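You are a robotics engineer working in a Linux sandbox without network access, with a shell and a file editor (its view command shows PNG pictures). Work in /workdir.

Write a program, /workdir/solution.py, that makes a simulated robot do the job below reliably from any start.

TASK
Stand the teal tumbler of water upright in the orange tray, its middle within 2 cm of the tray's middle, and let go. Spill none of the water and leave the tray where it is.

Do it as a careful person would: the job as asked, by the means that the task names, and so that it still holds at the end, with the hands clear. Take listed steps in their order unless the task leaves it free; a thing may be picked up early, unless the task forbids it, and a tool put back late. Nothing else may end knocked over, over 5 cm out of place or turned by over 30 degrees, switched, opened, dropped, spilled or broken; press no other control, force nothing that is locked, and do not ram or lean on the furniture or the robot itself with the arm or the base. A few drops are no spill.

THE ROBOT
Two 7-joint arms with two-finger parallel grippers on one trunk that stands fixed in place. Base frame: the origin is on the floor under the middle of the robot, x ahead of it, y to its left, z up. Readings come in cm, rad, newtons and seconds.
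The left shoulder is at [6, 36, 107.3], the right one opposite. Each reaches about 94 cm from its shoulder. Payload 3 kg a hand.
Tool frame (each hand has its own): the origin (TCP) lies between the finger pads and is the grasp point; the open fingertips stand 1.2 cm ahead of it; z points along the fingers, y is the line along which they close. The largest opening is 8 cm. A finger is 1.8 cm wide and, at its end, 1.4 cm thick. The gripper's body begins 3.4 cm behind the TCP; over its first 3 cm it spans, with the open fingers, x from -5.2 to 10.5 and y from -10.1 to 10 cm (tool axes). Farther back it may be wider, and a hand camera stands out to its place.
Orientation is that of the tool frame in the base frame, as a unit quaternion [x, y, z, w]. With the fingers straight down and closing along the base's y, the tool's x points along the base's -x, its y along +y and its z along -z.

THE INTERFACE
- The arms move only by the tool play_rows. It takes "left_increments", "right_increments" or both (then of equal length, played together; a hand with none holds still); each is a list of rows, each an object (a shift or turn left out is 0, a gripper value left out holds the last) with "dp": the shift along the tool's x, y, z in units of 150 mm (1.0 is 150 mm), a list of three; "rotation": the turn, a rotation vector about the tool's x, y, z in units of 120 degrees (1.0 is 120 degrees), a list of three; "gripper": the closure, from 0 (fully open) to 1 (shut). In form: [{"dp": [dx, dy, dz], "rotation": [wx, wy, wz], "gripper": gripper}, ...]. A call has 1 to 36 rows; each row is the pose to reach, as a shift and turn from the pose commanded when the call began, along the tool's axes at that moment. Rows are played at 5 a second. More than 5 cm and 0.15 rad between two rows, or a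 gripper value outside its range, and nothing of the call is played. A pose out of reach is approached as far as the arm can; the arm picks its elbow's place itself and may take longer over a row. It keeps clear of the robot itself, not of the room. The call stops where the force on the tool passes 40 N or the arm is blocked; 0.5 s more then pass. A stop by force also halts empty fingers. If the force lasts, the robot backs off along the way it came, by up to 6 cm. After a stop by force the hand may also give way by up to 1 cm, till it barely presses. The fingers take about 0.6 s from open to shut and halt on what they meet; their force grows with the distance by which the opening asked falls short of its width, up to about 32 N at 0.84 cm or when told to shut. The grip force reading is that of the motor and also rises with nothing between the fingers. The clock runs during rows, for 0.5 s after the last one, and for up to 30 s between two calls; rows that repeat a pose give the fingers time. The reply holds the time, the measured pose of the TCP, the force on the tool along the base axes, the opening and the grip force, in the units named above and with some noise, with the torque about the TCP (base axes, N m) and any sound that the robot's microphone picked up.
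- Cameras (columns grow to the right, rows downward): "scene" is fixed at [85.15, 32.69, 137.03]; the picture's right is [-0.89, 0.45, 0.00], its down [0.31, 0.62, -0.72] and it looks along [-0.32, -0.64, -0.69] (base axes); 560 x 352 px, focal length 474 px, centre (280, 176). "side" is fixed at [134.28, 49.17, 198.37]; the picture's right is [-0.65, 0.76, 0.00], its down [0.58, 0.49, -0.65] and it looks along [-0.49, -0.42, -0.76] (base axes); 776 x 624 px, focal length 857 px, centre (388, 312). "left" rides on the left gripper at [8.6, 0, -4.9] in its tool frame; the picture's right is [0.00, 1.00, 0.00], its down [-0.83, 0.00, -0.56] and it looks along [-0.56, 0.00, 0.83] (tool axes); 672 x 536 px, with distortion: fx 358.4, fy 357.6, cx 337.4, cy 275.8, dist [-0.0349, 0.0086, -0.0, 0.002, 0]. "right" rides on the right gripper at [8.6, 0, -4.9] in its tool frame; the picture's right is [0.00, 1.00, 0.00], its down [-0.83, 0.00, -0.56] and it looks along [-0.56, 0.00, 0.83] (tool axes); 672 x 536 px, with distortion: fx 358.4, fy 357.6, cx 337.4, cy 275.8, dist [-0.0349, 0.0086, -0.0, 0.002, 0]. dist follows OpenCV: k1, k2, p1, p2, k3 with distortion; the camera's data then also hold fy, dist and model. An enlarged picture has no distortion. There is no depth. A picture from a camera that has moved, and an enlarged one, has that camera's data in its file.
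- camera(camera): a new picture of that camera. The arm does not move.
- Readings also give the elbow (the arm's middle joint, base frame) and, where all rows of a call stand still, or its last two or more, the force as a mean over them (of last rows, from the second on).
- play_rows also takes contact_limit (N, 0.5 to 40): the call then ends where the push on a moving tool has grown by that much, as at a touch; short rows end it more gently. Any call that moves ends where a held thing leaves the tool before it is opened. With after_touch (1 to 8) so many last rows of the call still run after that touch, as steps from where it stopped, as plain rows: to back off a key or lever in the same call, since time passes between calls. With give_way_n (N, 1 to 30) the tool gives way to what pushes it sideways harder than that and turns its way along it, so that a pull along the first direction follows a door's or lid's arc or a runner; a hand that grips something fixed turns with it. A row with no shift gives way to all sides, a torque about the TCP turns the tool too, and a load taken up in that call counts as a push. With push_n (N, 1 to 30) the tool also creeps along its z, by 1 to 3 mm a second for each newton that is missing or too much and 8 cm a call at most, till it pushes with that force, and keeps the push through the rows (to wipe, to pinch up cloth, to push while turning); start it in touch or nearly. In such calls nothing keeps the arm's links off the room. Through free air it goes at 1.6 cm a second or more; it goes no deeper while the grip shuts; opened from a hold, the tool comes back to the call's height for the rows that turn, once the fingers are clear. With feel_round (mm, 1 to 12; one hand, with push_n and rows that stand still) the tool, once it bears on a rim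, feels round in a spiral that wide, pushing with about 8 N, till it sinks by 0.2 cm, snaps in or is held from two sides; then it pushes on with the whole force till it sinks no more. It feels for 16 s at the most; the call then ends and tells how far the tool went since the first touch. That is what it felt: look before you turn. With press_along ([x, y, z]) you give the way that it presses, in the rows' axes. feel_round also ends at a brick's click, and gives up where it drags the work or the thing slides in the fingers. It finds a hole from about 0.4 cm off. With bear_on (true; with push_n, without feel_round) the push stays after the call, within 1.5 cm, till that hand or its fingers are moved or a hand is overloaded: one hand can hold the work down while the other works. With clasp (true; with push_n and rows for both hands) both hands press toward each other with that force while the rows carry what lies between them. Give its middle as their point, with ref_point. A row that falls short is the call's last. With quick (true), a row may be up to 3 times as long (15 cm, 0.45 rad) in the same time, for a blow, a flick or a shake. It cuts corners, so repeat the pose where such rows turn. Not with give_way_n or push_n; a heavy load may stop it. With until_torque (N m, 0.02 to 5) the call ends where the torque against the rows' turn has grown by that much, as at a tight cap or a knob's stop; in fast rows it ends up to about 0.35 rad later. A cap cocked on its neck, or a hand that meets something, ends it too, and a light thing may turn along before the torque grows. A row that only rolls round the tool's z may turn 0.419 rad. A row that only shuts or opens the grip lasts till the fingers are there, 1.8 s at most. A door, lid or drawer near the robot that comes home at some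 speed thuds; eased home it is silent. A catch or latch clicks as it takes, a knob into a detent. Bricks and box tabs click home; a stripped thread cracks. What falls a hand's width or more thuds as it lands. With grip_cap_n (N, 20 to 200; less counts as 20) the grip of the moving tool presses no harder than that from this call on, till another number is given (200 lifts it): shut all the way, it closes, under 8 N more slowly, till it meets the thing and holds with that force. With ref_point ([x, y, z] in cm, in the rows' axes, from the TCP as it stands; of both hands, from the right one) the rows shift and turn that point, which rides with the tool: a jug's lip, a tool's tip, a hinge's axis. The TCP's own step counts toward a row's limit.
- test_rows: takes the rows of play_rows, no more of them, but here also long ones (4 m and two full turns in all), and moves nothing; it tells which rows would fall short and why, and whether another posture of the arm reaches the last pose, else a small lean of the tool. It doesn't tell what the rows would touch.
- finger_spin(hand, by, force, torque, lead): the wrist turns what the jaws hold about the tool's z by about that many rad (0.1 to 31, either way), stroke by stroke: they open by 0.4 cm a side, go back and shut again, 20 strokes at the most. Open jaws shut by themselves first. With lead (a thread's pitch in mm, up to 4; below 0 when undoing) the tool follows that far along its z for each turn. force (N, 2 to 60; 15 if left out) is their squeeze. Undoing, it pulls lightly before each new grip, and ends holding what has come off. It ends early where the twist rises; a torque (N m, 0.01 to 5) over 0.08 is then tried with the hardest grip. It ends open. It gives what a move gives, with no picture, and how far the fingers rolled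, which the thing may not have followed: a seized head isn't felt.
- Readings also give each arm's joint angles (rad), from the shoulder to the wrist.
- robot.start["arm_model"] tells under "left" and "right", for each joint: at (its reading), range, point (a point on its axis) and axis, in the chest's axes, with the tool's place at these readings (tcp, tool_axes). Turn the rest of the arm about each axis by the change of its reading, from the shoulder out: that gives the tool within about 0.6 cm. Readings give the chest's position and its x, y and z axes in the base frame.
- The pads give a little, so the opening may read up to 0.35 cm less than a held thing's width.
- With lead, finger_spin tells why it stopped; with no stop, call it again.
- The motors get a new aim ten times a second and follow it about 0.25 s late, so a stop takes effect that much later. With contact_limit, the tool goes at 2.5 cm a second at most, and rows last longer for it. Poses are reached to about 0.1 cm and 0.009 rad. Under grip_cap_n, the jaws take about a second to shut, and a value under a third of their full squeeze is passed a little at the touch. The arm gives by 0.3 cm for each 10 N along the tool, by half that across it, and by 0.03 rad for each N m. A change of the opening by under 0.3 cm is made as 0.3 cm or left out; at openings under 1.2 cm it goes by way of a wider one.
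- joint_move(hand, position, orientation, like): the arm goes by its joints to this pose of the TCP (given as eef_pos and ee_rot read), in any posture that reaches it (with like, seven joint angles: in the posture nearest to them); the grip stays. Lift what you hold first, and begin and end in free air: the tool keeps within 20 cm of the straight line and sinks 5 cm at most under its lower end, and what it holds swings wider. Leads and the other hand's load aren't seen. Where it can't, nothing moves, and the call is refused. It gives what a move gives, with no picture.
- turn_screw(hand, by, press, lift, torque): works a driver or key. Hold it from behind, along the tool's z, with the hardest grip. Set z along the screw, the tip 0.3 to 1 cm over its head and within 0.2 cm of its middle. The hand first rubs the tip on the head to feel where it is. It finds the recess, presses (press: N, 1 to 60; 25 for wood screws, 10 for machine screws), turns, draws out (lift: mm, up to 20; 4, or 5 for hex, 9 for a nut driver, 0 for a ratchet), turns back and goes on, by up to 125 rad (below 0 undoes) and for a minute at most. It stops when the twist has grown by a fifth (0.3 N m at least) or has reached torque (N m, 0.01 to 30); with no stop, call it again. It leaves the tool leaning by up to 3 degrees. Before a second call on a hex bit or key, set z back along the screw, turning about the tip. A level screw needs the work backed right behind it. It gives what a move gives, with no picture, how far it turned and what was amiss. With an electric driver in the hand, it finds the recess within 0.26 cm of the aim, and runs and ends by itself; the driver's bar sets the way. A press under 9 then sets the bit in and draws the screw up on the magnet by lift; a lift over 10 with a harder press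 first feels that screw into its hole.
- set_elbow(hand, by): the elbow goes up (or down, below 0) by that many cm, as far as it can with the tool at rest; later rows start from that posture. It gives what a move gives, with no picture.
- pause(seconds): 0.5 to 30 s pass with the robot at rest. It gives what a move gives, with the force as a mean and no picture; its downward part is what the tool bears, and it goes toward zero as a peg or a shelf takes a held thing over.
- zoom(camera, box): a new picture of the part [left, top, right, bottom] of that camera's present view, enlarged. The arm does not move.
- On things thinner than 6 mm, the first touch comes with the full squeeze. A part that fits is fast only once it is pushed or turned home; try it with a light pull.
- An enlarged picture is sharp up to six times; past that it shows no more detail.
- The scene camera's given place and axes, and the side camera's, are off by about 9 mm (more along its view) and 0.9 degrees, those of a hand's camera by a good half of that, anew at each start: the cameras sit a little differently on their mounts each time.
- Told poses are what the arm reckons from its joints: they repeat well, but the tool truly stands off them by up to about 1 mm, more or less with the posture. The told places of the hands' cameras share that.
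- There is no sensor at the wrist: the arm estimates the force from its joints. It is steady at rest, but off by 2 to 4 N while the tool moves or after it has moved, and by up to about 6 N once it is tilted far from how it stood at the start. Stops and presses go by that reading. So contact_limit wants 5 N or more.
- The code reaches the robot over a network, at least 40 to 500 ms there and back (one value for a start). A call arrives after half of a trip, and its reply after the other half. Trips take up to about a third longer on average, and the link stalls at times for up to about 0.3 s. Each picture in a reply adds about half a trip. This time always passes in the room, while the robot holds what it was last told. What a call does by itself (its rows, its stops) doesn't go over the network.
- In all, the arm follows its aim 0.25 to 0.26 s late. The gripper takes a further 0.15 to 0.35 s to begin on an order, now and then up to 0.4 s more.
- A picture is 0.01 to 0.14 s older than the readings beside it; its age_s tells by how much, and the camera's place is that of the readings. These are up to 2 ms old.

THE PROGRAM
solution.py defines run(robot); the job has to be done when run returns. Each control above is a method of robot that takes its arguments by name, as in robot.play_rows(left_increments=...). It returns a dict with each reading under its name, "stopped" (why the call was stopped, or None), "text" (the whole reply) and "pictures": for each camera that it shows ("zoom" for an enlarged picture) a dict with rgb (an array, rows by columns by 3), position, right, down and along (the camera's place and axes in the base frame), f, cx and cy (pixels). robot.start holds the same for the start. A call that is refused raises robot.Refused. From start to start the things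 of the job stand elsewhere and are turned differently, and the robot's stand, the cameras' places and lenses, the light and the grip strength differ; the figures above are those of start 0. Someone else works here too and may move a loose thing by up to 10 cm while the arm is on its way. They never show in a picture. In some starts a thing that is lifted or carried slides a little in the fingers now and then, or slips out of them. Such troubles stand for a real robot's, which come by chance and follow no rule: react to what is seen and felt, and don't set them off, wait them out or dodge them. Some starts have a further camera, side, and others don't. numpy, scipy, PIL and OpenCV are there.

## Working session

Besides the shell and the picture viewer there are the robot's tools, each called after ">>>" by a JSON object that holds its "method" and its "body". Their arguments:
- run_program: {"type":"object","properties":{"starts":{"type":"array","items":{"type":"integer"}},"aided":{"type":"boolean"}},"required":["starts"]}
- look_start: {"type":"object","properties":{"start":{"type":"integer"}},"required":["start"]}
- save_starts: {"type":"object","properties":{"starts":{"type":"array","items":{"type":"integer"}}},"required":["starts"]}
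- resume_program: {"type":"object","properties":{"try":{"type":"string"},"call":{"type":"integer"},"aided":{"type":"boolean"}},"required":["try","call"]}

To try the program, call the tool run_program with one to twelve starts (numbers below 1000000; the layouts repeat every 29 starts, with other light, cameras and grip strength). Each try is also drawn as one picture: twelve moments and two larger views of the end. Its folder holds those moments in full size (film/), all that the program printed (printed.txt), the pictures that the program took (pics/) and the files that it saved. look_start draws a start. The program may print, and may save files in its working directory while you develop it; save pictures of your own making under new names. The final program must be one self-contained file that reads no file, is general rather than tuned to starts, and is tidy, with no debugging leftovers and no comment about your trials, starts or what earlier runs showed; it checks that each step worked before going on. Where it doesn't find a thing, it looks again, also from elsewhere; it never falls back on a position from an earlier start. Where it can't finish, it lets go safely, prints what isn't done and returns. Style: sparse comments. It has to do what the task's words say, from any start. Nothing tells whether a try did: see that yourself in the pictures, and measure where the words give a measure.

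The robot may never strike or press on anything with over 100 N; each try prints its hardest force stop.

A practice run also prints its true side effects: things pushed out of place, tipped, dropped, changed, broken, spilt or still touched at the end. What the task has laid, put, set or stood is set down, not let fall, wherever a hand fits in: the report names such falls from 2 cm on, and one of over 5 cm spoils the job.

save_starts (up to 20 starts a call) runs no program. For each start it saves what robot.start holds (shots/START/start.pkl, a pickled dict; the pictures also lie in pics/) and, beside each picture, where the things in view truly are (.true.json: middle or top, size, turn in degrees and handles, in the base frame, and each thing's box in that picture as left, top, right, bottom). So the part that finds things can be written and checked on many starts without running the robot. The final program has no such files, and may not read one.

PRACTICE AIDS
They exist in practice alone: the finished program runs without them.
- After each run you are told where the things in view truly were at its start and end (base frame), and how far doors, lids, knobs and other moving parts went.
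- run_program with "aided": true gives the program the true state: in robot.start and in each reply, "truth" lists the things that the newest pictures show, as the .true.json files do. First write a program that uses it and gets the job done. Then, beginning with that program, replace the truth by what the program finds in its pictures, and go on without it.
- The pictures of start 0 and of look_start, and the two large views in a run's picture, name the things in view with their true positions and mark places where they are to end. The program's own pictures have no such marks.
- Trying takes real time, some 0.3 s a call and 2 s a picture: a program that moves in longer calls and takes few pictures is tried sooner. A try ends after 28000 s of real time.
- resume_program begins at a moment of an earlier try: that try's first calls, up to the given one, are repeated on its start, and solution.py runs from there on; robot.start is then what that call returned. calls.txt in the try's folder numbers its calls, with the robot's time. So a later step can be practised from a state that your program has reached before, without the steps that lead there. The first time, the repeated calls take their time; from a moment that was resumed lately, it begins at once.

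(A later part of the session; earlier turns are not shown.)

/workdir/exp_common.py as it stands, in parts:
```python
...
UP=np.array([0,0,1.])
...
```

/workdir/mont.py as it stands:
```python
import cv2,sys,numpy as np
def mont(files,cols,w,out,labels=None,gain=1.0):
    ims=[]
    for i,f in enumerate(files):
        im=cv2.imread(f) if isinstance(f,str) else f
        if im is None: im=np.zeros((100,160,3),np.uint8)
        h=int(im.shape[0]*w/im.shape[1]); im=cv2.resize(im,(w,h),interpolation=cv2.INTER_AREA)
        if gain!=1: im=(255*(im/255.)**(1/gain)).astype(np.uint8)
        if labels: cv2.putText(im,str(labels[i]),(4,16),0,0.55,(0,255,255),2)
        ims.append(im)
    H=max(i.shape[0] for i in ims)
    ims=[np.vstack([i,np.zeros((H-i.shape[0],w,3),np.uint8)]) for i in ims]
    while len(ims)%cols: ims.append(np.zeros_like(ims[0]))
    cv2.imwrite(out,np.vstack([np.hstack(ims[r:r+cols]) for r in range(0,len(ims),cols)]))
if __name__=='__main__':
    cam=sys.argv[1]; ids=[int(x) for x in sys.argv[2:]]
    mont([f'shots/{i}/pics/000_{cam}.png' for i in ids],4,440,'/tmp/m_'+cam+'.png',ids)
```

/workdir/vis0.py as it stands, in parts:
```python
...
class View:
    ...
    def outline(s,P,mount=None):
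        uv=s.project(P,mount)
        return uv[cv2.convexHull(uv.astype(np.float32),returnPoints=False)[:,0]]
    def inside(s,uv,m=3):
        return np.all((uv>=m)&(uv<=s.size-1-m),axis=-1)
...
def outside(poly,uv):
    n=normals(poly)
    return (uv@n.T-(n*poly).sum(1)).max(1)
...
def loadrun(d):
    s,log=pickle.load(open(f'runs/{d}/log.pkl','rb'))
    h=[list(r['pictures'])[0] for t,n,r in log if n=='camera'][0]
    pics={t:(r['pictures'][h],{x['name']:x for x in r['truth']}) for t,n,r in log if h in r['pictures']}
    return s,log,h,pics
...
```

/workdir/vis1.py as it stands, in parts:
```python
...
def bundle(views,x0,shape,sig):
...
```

>>> {"method": "run_program", "body": {"starts": [6], "aided": true}}

```text
start 6: the program ran to its end; ended at 120 s after 45 calls; force stops 1, the hardest at 40 N; side effects: none; picture: runs/005_start6/film.png
truly, at the start (base frame, cm): teal tumbler middle [64.6, 2.5, 70.1], turned -177.0 degrees; tray top [63.9, 40.3, 65.5], turned -91.0 degrees; orange tray middle [63.9, 40.3, 68.0], turned -91.0 degrees; flush knob middle [71.5, 17.2, 104.4], slid to -0.0 (shut 0.0, open 0.8); washer inlet knob middle [68.2, -38.5, 100.0], turned to 0.0 degrees (shut 0.0, open 90.0); inlet hose middle [68.7, -36.5, 60.9]
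truly, at the end (base frame, cm): teal tumbler middle [64.6, 2.5, 70.1], turned -177.0 degrees; tray top [63.9, 40.3, 65.5], turned -91.0 degrees; orange tray middle [63.9, 40.3, 68.0], turned -91.0 degrees; flush knob middle [71.5, 17.2, 104.4], slid to -0.0 (shut 0.0, open 0.8); washer inlet knob middle [68.2, -38.5, 100.0], turned to 0.0 degrees (shut 0.0, open 90.0); angle valve knob middle [53.9, 43.2, 45.9], turned to 0.0 degrees (shut 0.0, open 90.0); hand spray lever middle [57.9, 48.8, 47.3], turned to -0.0 degrees (shut 0.0, open 8.0); chrome hand spray middle [55.1, 48.8, 45.1], turned -90.0 degrees
truly, parts that move: flush knob slides from 0 (shut) to 8 (open) mm: -0 at the start, -0 to -0 on the way, -0 at the end; washer inlet knob turns from 0 (shut) to 90 (open) degrees: 0 at the start, 0 to 0 on the way, 0 at the end; angle valve knob turns from 0 (shut) to 90 (open) degrees: 0 at the start, 0 to 0 on the way, 0 at the end; hand spray lever turns from 0 (shut) to 8 (open) degrees: -0 at the start, -0 to -0 on the way, -0 at the end
pitch 15 depth 2.93 [0.2, -0.1, 1.7] stopped in row 28 (left hand):
pitch 20 depth 2.74 [0.2, 1.4, 1.2] stopped in row 25 (left hand):
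pitch 25 depth 2.5 [0.3, 1.3, 0.9] stopped in row 23 (left hand):
pitch 30 depth 2.23 [0.8, 1.1, 1.9] stopped in row 20 (left hand):
wall pitch 25 yaw 0 tcp x 72.22 [-1.5, 1.1, 0.1] stopped in row 25 (left hand):
wall pitch 20 yaw 0 tcp x 71.67 [0.3, 1.0, 0.1] stopped in row 24 (left hand):
wall pitch 30 yaw 0 tcp x 72.75 [-0.6, 0.3, 0.9] stopped in row 26 (left hand):
wall pitch 25 yaw -15 tcp x 71.86 [-0.1, 1.0, 0.7] stopped in row 24 (left hand):
wall pitch 25 yaw -30 tcp x 70.39 [0.3, 1.3, 0.1] stopped in row 21 (left hand):
wall pitch 25 yaw 15 tcp x 71.9 [-0.2, 1.1, -0.3] stopped in row 24 (left hand):
wall pitch 25 yaw 45 tcp x 68.41 [0.9, 0.6, -0.4] stopped in row 18 (left hand):
every row is in reach {'stopped': None, 'every row is in reach': '', 'pictures': {}}
left hand would fall short: row 1 (row 1: the arm is stretched; short by 14.3 cm and 0.0 rad; no clear posture reaches the last pose from here) {'stopped': None, 'left hand would fall short': 'row 1 (row 1: the arm is stretched; short by 14.3 cm and 0.0 rad; no clear posture reaches the last pose from here)', 'pictures': {}}
left hand would fall short: row 1 (row 1: the arm is stretched; short by 33.7 cm and 0.0 rad; no clear posture reaches the last pose from here) {'stopped': None, 'left hand would fall short': 'row 1 (row 1: the arm is stretched; short by 33.7 cm and 0.0 rad; no clear posture reaches the last pose from here)', 'pictures': {}}
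```

```bash
cd /workdir; cat > vis4.py <<'E'
from vis1 import *
np.set_printoptions(precision=3,suppress=True,linewidth=200)
nom=np.array([[0,1,0],[-0.8271,0,-0.5621],[-0.5621,0,0.8271]])
def getpics(d):
    s,log,h,pics=loadrun(d); st=dict(s); out={}
    for t,n,r in log:
        st.update(r)
        if h in r['pictures']:
            pic=dict(r['pictures'][h])
            R=Rot.from_quat(st[h+'_ee_rot']).as_matrix(); p=np.array(st[h+'_eef_pos'])
            pic['position']=p+R@[8.6,0,-4.9]; pic['right'],pic['down'],pic['along']=nom@R.T
            out[t]=(pic,p,R)
    return h,pics,out
def rr(L,W,r,z):
    D=C[:,:2]; D=np.c_[np.cos(A+.01),np.sin(A+.01)]
    return np.c_[np.sign(D)*[L/2-r,W/2-r]+r*D,0*A+z]
def tray(s):
    L,W,r,zl,ins,fl,fw,fr=s
    return np.vstack([rr(L,W,r,zl),rr(L,W,r,5.8-ins),rr(L-2*ins,W-2*ins,r-ins,5.8),rr(fl,fw,fr,0)])
data=[]
for d in sorted(glob.glob('runs/004_*')):
    h,pics,P=getpics(os.path.basename(d))
    T=np.array(pics['v0'][1]['teal tumbler']['centre'])-5*UP
    views=[View(P[k][0]) for k in ['v0','v1','v2','v3']]
    x,E,res=bundle(views,T,np.array([3.68,3.12,.2,.1,0,0]),np.array([1e-4]*6))
    O=pics['back2'][1]['orange tray']
    for k in ['back2','back','v0','v3','v4','carry']:
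        data.append((View(P[k][0],x[3:9]),np.r_[O['centre'][:2],65.1],O['yaw']))
s=np.array([27.6,21.3,2,5,.2,23,16.7,1.5])
def place(s,c,yaw): return Rot.from_euler('z',yaw,degrees=True).apply(tray(s))+c
for reach in (12,6):
    D=[]
    for v,c,yaw in data:
        m=cv2.morphologyEx(v.orange.astype(np.uint8),cv2.MORPH_OPEN,np.ones((3,3)))
        cs=cv2.findContours(m,cv2.RETR_EXTERNAL,cv2.CHAIN_APPROX_NONE)[0]
        cs=[q[:,0] for q in cs if len(q)>150]
        if not cs: continue
        e=np.vstack(cs)[::5].astype(float); e=e[v.inside(e)]
        e=e[np.abs(outside(v.outline(place(s,c,yaw)),e))<reach]
        D.append((v,c,yaw,e))
    r=least_squares(lambda s:np.concatenate([outside(v.outline(place(s,c,y)),e) for v,c,y,e in D]),s,loss='cauchy',f_scale=2); s=r.x
    print(s,np.median(np.abs(r.fun)))
ims=[]
for v,c,y,e in D[::3][:12]:
    im=(255*(v.rgb[...,::-1]/255).clip(0)**.6).astype(np.uint8).copy()
    cv2.polylines(im,[v.outline(place(s,c,y)).round().astype(np.int32)],True,(255,0,255),1)
    for q in e: cv2.circle(im,tuple(q.astype(int)),1,(0,255,255),-1)
    ims.append(im)
from mont import mont
mont(ims,4,470,'/tmp/a.png')
E
python3 vis4.py
```

```text
[ 27.627  21.106   2.242   5.464   0.787 -21.789  15.85    0.   ] 1.4559696791348529
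[ 27.623  21.11    2.242   5.461   0.794 -21.72   15.785  -0.001] 1.4469071142695782
```

View /tmp/a.png

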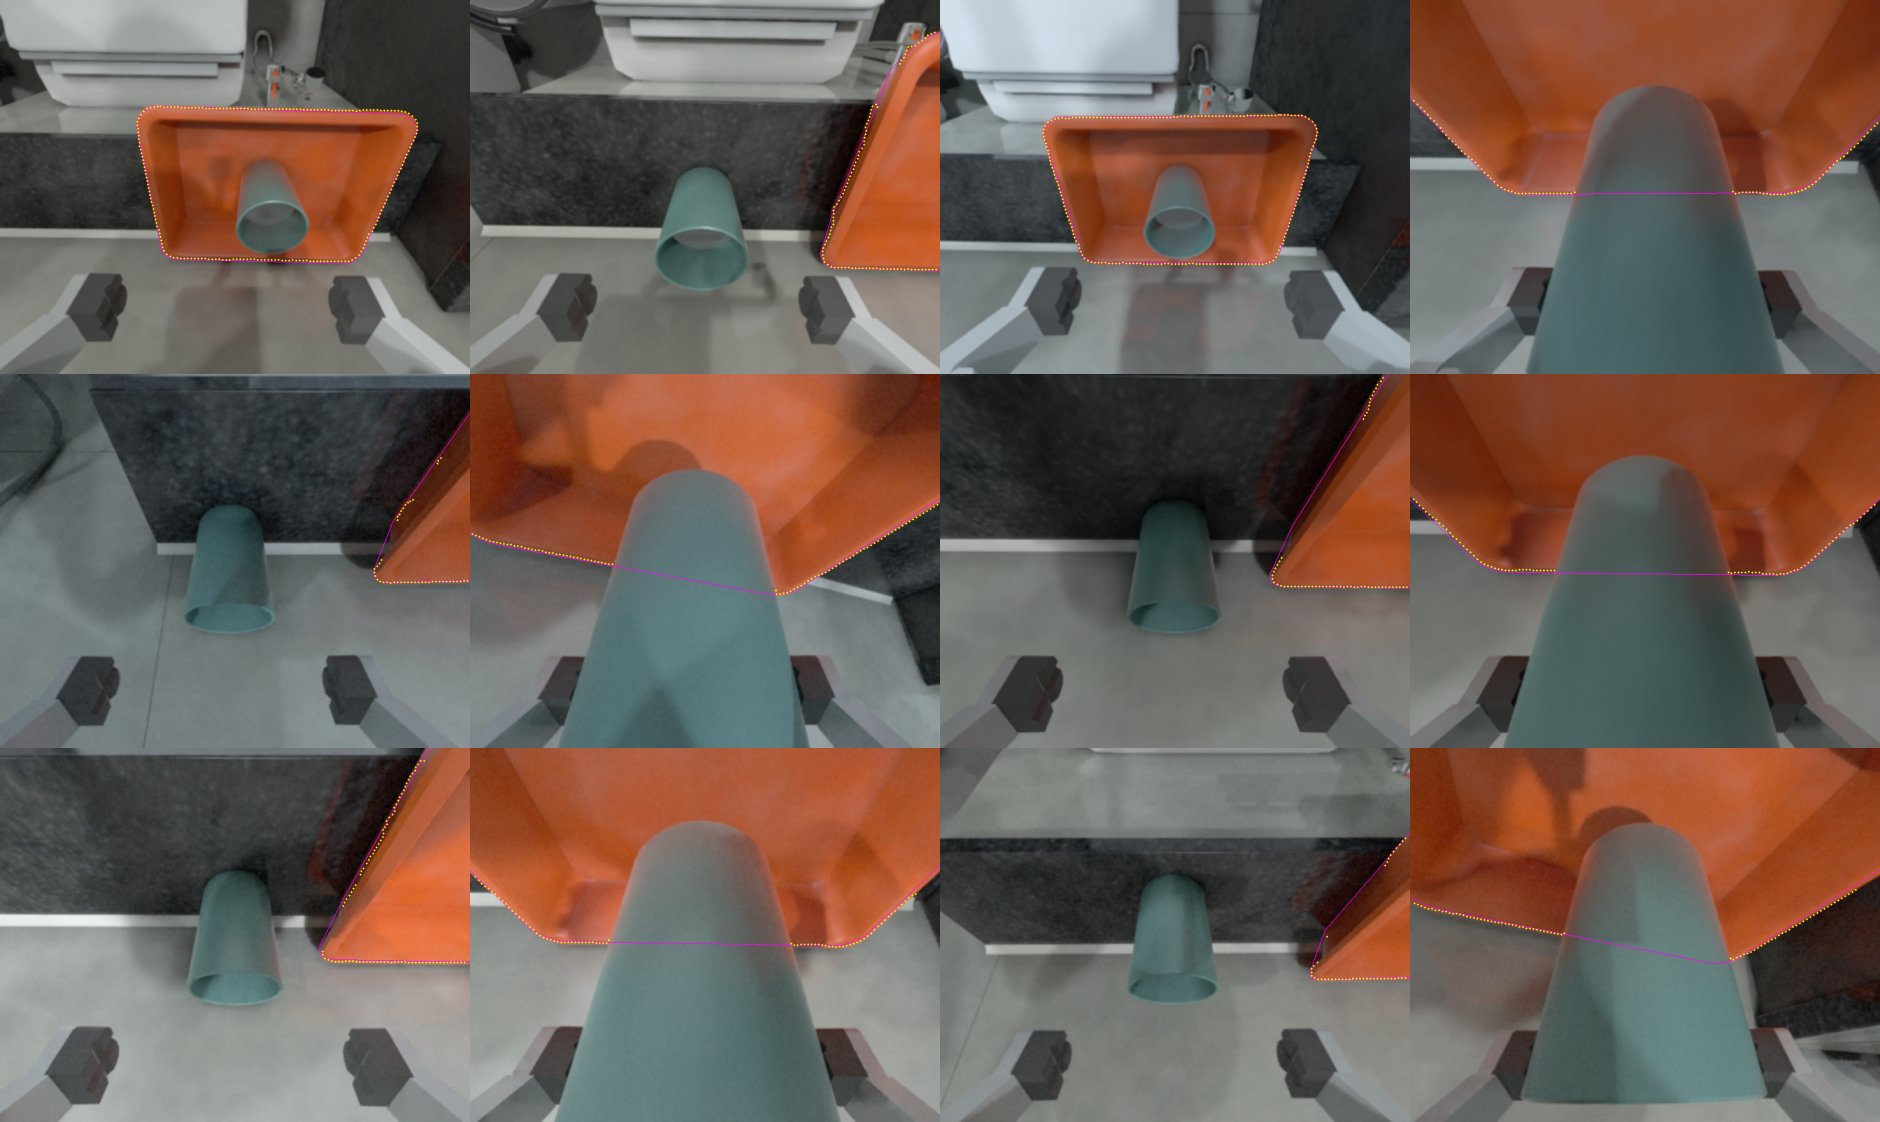

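```bash
cd /workdir && ls && cat exp_common.py && cat exp2.py
```

```text
colstat.py
exp1.py
exp2.py
exp3.py
exp_common.py
geo.py
kin.py
logmont.py
mont.py
pics
runs
shots
showlog.py
solution.py
start0
tab.py
vis0.py
vis1.py
vis2.py
vis3.py
vis4.py
import pickle
import numpy as np
from scipy.spatial.transform import Rotation as Rot
UP=np.array([0,0,1.])
def tool(yaw,pitch,roll=0):
    return Rot.from_euler('ZY',[yaw,-pitch],degrees=True).as_matrix()@np.diag([-1.,1,-1])@Rot.from_euler('z',roll,degrees=True).as_matrix()
class Bot:
    def __init__(s,robot):
        s.r=robot; s.st=dict(robot.start); s.log=[]
    def pose(s,h):
        return np.array(s.st[h+'_eef_pos'],float),Rot.from_quat(s.st[h+'_ee_rot']).as_matrix()
    def call(s,name,tag='',**kw):
        r=getattr(s.r,name)(**kw)
        s.st.update({k:v for k,v in r.items()})
        s.log.append((tag,name,r))
        pass
        return r
    def rows(s,h,p,R,speed=20,n=None):
        p0,R0=s.pose(h)
        d=R0.T@(p-p0); w=Rot.from_matrix(R0.T@R).as_rotvec()
        n=n or int(min(36,max(3,np.ceil(1.6*max(np.linalg.norm(d)/(speed/5),np.linalg.norm(w)/0.14)))))
        u=(1-np.cos(np.pi*np.arange(1,n+1)/n))/2
        return [{'dp':list(d*k/15),'rotation':list(w*k/np.radians(120))} for k in u]
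    def go(s,h,p,R,tag='',speed=20,n=None,**kw):
        r=s.call('play_rows',tag,**{h+'_increments':s.rows(h,p,R,speed,n)},**kw)
        q,Q=s.pose(h)
        return r
    def grip(s,h,g,tag='',n=3,**kw):
        return s.call('play_rows',tag,**{h+'_increments':[{'gripper':g}]*n},**kw)
    def save(s):
        pickle.dump((s.r.start,s.log),open('log.pkl','wb'))
def wrist(sh,p,R):
    d=p-20.7*R[:,2]-sh; ax=d@R[:,2]; rad=np.linalg.norm(d-ax*R[:,2])
    return np.hypot(ax,rad-8.8)
def run(robot):
    b=Bot(robot)
    th={t['name']:t for t in robot.start['truth']}
    T=np.array(th['teal tumbler']['centre']);O=np.array(th['orange tray']['centre'])
    n=np.array(th['flush knob']['axis']);n/=np.linalg.norm(n);yaw=np.degrees(np.arctan2(n[1],n[0]))
    SH={'left':np.array([6,36,107.3]),'right':np.array([6,-36,107.3])}
    h=min(SH,key=lambda h:max(wrist(SH[h],T+3*UP,tool(yaw,25)),wrist(SH[h],O+5*UP,tool(yaw,25))))
    o='left' if h=='right' else 'right'; sg=1 if h=='right' else -1
    def cam(tag,c=None): return b.call('camera',tag,camera=c or h)
    def truthT(r):
        return np.array({t['name']:t for t in r['truth']}['teal tumbler']['centre'])
    try:
        p,R=b.pose(o)
        b.go(o,np.array([42,sg*36,102.]),R,'park')
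        G=T+[0,0,5-1.8]; Rg=tool(yaw,25)
        V=G-10*n+8*UP
        b.go(h,V,Rg,'v0'); cam('v0')
        for k,(y,pt,ro,dv) in enumerate([(0,25,30,0),(0,25,-30,0),(0,0,0,1),(20,10,0,0),(-20,10,0,0),(0,40,0,-1)]):
            b.go(h,V+dv*(2*UP+3*n),tool(yaw+y,pt,ro),f'v{k+1}'); r=cam(f'v{k+1}')
        G=truthT(r)+[0,0,3.2]
        b.go(h,G-6*n,Rg,'pre'); r=cam('pre')
        G=truthT(r)+[0,0,3.2]
        b.go(h,G-6*n,Rg,'pre2')
        b.go(h,G-2.5*n,Rg,'near',speed=4); cam('near')
        b.go(h,G,Rg,'at',speed=3,contact_limit=6); cam('at'); cam('at','scene')
        b.grip(h,1.0,'grip',n=7,grip_cap_n=20); cam('grip')
        b.go(h,G+1.5*UP,Rg,'lift1',speed=3)
        b.go(h,G+8*UP-3*n,Rg,'lift2',speed=6); cam('lift2')
        P=np.array([O[0],O[1],G[2]+0.4]); yp=yaw+(25 if h=='right' else 0); Rp=tool(yp,25)
        r=b.go(h,P+7.6*UP,Rp,'carry',speed=10); r=cam('carry'); cam('carry',o); cam('carry','scene')
        O=np.array({t['name']:t for t in r['truth']}['orange tray']['centre']);P=np.array([O[0],O[1],G[2]+0.4])
        b.go(h,P+7.6*UP,Rp,'carry2',speed=10)
        b.go(h,P+1*UP,Rp,'lower',speed=5); cam('lower')
        b.go(h,P-0.3*UP,Rp,'set',n=12,contact_limit=5)
        b.call('pause','p',seconds=1); cam('set')
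        b.grip(h,0.0,'open',n=4); cam('open')
        m=Rp[:,2]*[1,1,0];m/=np.linalg.norm(m)
        b.go(h,P-9*m+7*UP,Rp,'back',speed=8); cam('back')
        b.go(h,P-10*m+16*UP,tool(yaw,0),'back2',speed=15); cam('back2'); cam('back2','scene')
    finally:
        b.save()
```

```bash
cd /workdir && cat vis0.py && cat vis4.py && cat geo.py mont.py kin.py
```

```text
import numpy as np,cv2,pickle
from scipy.optimize import least_squares
from scipy.spatial.transform import Rotation as Rot
from scipy.ndimage import map_coordinates
UP=np.array([0,0,1.])
class View:
    def __init__(s,pic,mount=None):
        s.origin=np.array(pic['position'],float)
        s.axes=Rot.from_matrix([pic['right'],pic['down'],pic['along']]).as_matrix()
        s.focal=np.array([pic['f'],pic.get('fy',pic['f'])]); s.centre=np.array([pic['cx'],pic['cy']])
        s.mount=np.zeros(6) if mount is None else mount
        rgb=np.asarray(pic['rgb']).astype(np.float32); s.size=np.array(rgb.shape[1::-1])
        if 'dist' in pic:
            K=np.array([[s.focal[0],0,s.centre[0]],[0,s.focal[1],s.centre[1]],[0,0,1]])
            maps=cv2.initUndistortRectifyMap(K,np.array(pic['dist'],float),None,K,tuple(s.size),cv2.CV_32FC1)
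            rgb=cv2.remap(rgb,*maps,cv2.INTER_LINEAR,borderMode=cv2.BORDER_REPLICATE)
        s.rgb=rgb=cv2.GaussianBlur(rgb,(0,0),0.9)
        L=np.log(rgb+6); ch=L[...,1:2]-L[...,[0,2]]
        grey=(rgb.min(2)>35)&(np.abs(ch).max(2)<0.22)
        ch-=np.median(ch[grey],axis=0) if grey.sum()>2000 else 0
        s.teal=(ch[...,0]>0.2)&(np.abs(ch[...,1])<0.14)&(rgb[...,1]>20)
        s.orange=(ch[...,0]<-0.75)&(rgb[...,0]>35)
    def local(s,P,mount=None):
        m=s.mount if mount is None else mount
        return Rot.from_rotvec(m[3:]).apply((P-s.origin)@s.axes.T-m[:3])
    def project(s,P,mount=None):
        q=s.local(P,mount)
        return s.centre+s.focal*q[...,:2]/np.maximum(q[...,2:],0.5)
    def outline(s,P,mount=None):
        uv=s.project(P,mount)
        return uv[cv2.convexHull(uv.astype(np.float32),returnPoints=False)[:,0]]
    def inside(s,uv,m=3):
        return np.all((uv>=m)&(uv<=s.size-1-m),axis=-1)
def normals(poly):
    e=np.roll(poly,-1,0)-poly
    return np.c_[e[:,1],-e[:,0]]/(np.linalg.norm(e,axis=1,keepdims=True)+1e-9)
def outside(poly,uv):
    n=normals(poly)
    return (uv@n.T-(n*poly).sum(1)).max(1)
A=np.linspace(0,2*np.pi,72,endpoint=False); C=np.c_[np.cos(A),np.sin(A),0*A]
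def cup(shape):
    rt,rb,zb,zt=shape
    return np.vstack([C*(rb-zb)+0*UP,C*rb+zb*UP,C*rt+(10-zt)*UP,C*(rt-zt)+10*UP])
def edges(v,P,reach,n=160):
    poly=v.outline(P); nm=normals(poly)
    seg=np.r_[0,np.cumsum(np.linalg.norm(np.roll(poly,-1,0)-poly,axis=1))]
    t=np.linspace(0,seg[-1],n,endpoint=False); i=np.searchsorted(seg,t,'right')-1
    uv=poly[i]+(t-seg[i])[:,None]*np.c_[-nm[i,1],nm[i,0]]; nm=nm[i]
    ok=v.inside(uv,reach+2); uv,nm=uv[ok],nm[ok]
    off=np.arange(-reach-1,reach+1.01,0.5)
    q=(uv[:,None]+off[None,:,None]*nm[:,None]).astype(np.float32)
    prof=np.sqrt(cv2.remap(v.rgb,q[...,0],q[...,1],cv2.INTER_CUBIC).clip(0)+4)
    g=prof[:,2:]-prof[:,:-2]; off=off[1:-1]
    g=np.sqrt(g.mean(2)**2+9*g.var(2))
    peak=(g[:,1:-1]>=g[:,:-2])&(g[:,1:-1]>g[:,2:])
    sc=peak*g[:,1:-1]*np.exp(-0.5*(off[1:-1]/(0.7*reach))**2)
    k=sc.argmax(1)+1; r=np.arange(len(k))
    a,b,c=g[r,k-1],g[r,k],g[r,k+1]
    d=off[k]+0.25*(a-c)/np.minimum(a-2*b+c,-1e-6)
    good=sc.max(1)>0.08
    return (uv+d[:,None]*nm)[good],len(uv)
def loadrun(d):
    s,log=pickle.load(open(f'runs/{d}/log.pkl','rb'))
    h=[list(r['pictures'])[0] for t,n,r in log if n=='camera'][0]
    pics={t:(r['pictures'][h],{x['name']:x for x in r['truth']}) for t,n,r in log if h in r['pictures']}
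    return s,log,h,pics
def bundle(views,x0,shape,fitshape=False):
    x=np.r_[x0,np.zeros(6),shape]
    for reach in (14,8,4,3):
        for v in views: v.mount=x[3:9]
        E=[edges(v,cup(x[9:])+x[:3],reach)[0] for v in views]
        def f(x):
            P=cup(x[9:])+x[:3]
            r=np.concatenate([outside(v.outline(P,x[3:9]),e) for v,e in zip(views,E)])
            sg=reach/6
            r=np.sign(r)*np.sqrt(np.log1p((r/sg)**2))*sg
            return np.r_[r/1.5,x[3:6]/0.3,x[6:9]/0.007,(x[9:]-shape)/(np.array([1,1,.1,.05]) if fitshape else 1e-4)]
        x=least_squares(f,x,x_scale=[1]*6+[.03]*3+[1]*4,diff_step=None,max_nfev=25).x
    for v in views: v.mount=x[3:9]
    res=[outside(v.outline(cup(x[9:])+x[:3]),e) for v,e in zip(views,E)]
    return x,E,res
if __name__=='__main__':
    import glob,os,time
    np.set_printoptions(precision=3,suppress=True,linewidth=200)
    for d in sorted(glob.glob('runs/004_*')):
        s,log,h,pics=loadrun(os.path.basename(d))
        T=np.array(pics['v0'][1]['teal tumbler']['centre'])-5*UP
        views=[View(pics[k][0]) for k in ['v0','v1','v2','v3','v4','v5','v6','pre']]
        t=time.time()
        x,E,res=bundle(views,T,np.array([3.65,2.9,.2,.08]),True)
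        print(d,h,'err',x[:3]-T,'mount',x[3:6],np.degrees(x[6:9]),'shape',x[9:],'med',np.array([np.median(np.abs(r)) for r in res]),round(time.time()-t,1))
    ims=[]
    for v,e in zip(views,E):
        im=cv2.resize((255*(v.rgb[...,::-1]/255).clip(0)**.6).astype(np.uint8),None,fx=3,fy=3,interpolation=cv2.INTER_CUBIC)
        poly=v.outline(cup(x[9:])+x[:3])
        cv2.polylines(im,[((poly*3+1)*16).astype(np.int32)],True,(255,0,255),1,cv2.LINE_AA,4)
        for q in e: cv2.circle(im,tuple((q*3+1).round().astype(int)),1,(0,255,255),-1)
        c=(poly.min(0)+poly.max(0))/2*3; r=np.ptp(poly,axis=0).max()*1.65
        ims.append(cv2.getRectSubPix(im,(int(2*r),int(2*r)),tuple(c)))
    from mont import mont
    mont(ims,4,480,'/tmp/a.png')
from vis1 import *
np.set_printoptions(precision=3,suppress=True,linewidth=200)
nom=np.array([[0,1,0],[-0.8271,0,-0.5621],[-0.5621,0,0.8271]])
def getpics(d):
    s,log,h,pics=loadrun(d); st=dict(s); out={}
    for t,n,r in log:
        st.update(r)
        if h in r['pictures']:
            pic=dict(r['pictures'][h])
            R=Rot.from_quat(st[h+'_ee_rot']).as_matrix(); p=np.array(st[h+'_eef_pos'])
            pic['position']=p+R@[8.6,0,-4.9]; pic['right'],pic['down'],pic['along']=nom@R.T
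            out[t]=(pic,p,R)
    return h,pics,out
def rr(L,W,r,z):
    D=C[:,:2]; D=np.c_[np.cos(A+.01),np.sin(A+.01)]
    return np.c_[np.sign(D)*[L/2-r,W/2-r]+r*D,0*A+z]
def tray(s):
    L,W,r,zl,ins,fl,fw,fr=s
    return np.vstack([rr(L,W,r,zl),rr(L,W,r,5.8-ins),rr(L-2*ins,W-2*ins,r-ins,5.8),rr(fl,fw,fr,0)])
data=[]
for d in sorted(glob.glob('runs/004_*')):
    h,pics,P=getpics(os.path.basename(d))
    T=np.array(pics['v0'][1]['teal tumbler']['centre'])-5*UP
    views=[View(P[k][0]) for k in ['v0','v1','v2','v3']]
    x,E,res=bundle(views,T,np.array([3.68,3.12,.2,.1,0,0]),np.array([1e-4]*6))
    O=pics['back2'][1]['orange tray']
    for k in ['back2','back','v0','v3','v4','carry']:
        data.append((View(P[k][0],x[3:9]),np.r_[O['centre'][:2],65.1],O['yaw']))
s=np.array([27.6,21.3,2,5,.2,23,16.7,1.5])
def place(s,c,yaw): return Rot.from_euler('z',yaw,degrees=True).apply(tray(s))+c
for reach in (12,6):
    D=[]
    for v,c,yaw in data:
        m=cv2.morphologyEx(v.orange.astype(np.uint8),cv2.MORPH_OPEN,np.ones((3,3)))
        cs=cv2.findContours(m,cv2.RETR_EXTERNAL,cv2.CHAIN_APPROX_NONE)[0]
        cs=[q[:,0] for q in cs if len(q)>150]
        if not cs: continue
        e=np.vstack(cs)[::5].astype(float); e=e[v.inside(e)]
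        e=e[np.abs(outside(v.outline(place(s,c,yaw)),e))<reach]
        D.append((v,c,yaw,e))
    r=least_squares(lambda s:np.concatenate([outside(v.outline(place(s,c,y)),e) for v,c,y,e in D]),s,loss='cauchy',f_scale=2); s=r.x
    print(s,np.median(np.abs(r.fun)))
ims=[]
for v,c,y,e in D[::3][:12]:
    im=(255*(v.rgb[...,::-1]/255).clip(0)**.6).astype(np.uint8).copy()
    cv2.polylines(im,[v.outline(place(s,c,y)).round().astype(np.int32)],True,(255,0,255),1)
    for q in e: cv2.circle(im,tuple(q.astype(int)),1,(0,255,255),-1)
    ims.append(im)
from mont import mont
mont(ims,4,470,'/tmp/a.png')
import numpy as np,cv2,pickle,json
def load(i):
    s=pickle.load(open(f'shots/{i}/start.pkl','rb'))
    th={}
    for c in s['pictures']:
        for t in json.load(open(f'shots/{i}/pics/000_{c}.true.json'))['things']: th[t['name']]=t
    return s,th
def project(p,P):
    d=np.asarray(P,float)-p['position']
    z=d@p['along']; x=d@p['right']/z; y=d@p['down']/z
    if 'dist' in p:
        k1,k2,p1,p2,k3=p['dist']; r2=x*x+y*y; k=1+r2*(k1+r2*(k2+r2*k3))
        x,y=x*k+2*p1*x*y+p2*(r2+2*x*x), y*k+p1*(r2+2*y*y)+2*p2*x*y
    return np.stack([p['f']*x+p['cx'],p.get('fy',p['f'])*y+p['cy']],-1)
import cv2,sys,numpy as np
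def mont(files,cols,w,out,labels=None,gain=1.0):
    ims=[]
    for i,f in enumerate(files):
        im=cv2.imread(f) if isinstance(f,str) else f
        if im is None: im=np.zeros((100,160,3),np.uint8)
        h=int(im.shape[0]*w/im.shape[1]); im=cv2.resize(im,(w,h),interpolation=cv2.INTER_AREA)
        if gain!=1: im=(255*(im/255.)**(1/gain)).astype(np.uint8)
        if labels: cv2.putText(im,str(labels[i]),(4,16),0,0.55,(0,255,255),2)
        ims.append(im)
    H=max(i.shape[0] for i in ims)
    ims=[np.vstack([i,np.zeros((H-i.shape[0],w,3),np.uint8)]) for i in ims]
    while len(ims)%cols: ims.append(np.zeros_like(ims[0]))
    cv2.imwrite(out,np.vstack([np.hstack(ims[r:r+cols]) for r in range(0,len(ims),cols)]))
if __name__=='__main__':
    cam=sys.argv[1]; ids=[int(x) for x in sys.argv[2:]]
    mont([f'shots/{i}/pics/000_{cam}.png' for i in ids],4,440,'/tmp/m_'+cam+'.png',ids)
import numpy as np
from scipy.spatial.transform import Rotation as Rot
from scipy.optimize import least_squares
from geo import load
def tool(yaw,pitch):
    return Rot.from_euler('z',yaw).as_matrix()@Rot.from_euler('y',-pitch).as_matrix()@np.diag([-1.,1,-1])
def fk(m,q):
    R=np.eye(3);t=np.zeros(3);pts=[]
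    for p,a,q0,qi in zip(m['point'],m['axis'],m['at'],q):
        p=np.array(p);a=np.array(a)/np.linalg.norm(a)
        pts.append(R@p+t)
        Ri=Rot.from_rotvec(a*(qi-q0)).as_matrix()
        t=t+R@(p-Ri@p);R=R@Ri
    o=np.array([0,0,107.3])
    return R@np.array(m['tcp'])+t+o,R@np.array(m['tool_axes']).T,np.array(pts)+o
def ik(m,p,R,q0=None):
    rg=np.array(m['range']);q0=np.array(m['at']) if q0 is None else q0
    def f(q):
        a,B,_=fk(m,q); return np.r_[a-p,30*Rot.from_matrix(B@R.T).as_rotvec(),0.02*(q-q0)]
    r=least_squares(f,q0,bounds=(rg[:,0],rg[:,1]))
    return r.x,np.linalg.norm(r.fun[:6])
def wrist(sh,p,R):
    j7=p-20.7*R[:,2]
    d=j7-sh; ax=d@R[:,2]; rad=np.linalg.norm(d-ax*R[:,2])
    return np.hypot(ax,rad-8.8)
if __name__=='__main__':
    s,_=load(0);m=s['arm_model']['left'];P=np.array(m['point'])
    print(np.linalg.norm(P[3]-P[1]),np.linalg.norm(P[4]-P[3]),P[6]-P[5],P[6]-m['tcp'])
    for i in range(29):
        s,th=load(i); T=np.array(th['teal tumbler']['centre']);O=np.array(th['orange tray']['centre'])
        k=th.get('flush knob',{'axis':[1,0,0],'centre':[76.5,7.2,0]}); n=np.array(k['axis']);n=n/np.linalg.norm(n); yaw=np.arctan2(n[1],n[0])
        T[2]=73.2;O[2]=73.6
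        wall=np.array(k['centre'])@n+3.4
        out=f'{i:2d} yaw {np.degrees(yaw):4.0f} dT {wall-T@n:4.1f} dO {wall-O@n:4.1f} '
        for h,sy in(('L',36),('R',-36)):
            sh=np.array([6,sy,107.3]); out+=' | '+h
            for pt in (15,25,30):
                out+=f'  {pt}: {wrist(sh,T,tool(yaw,np.radians(pt))):.1f} {wrist(sh,O,tool(yaw,np.radians(pt))):.1f}'
        print(out)
```

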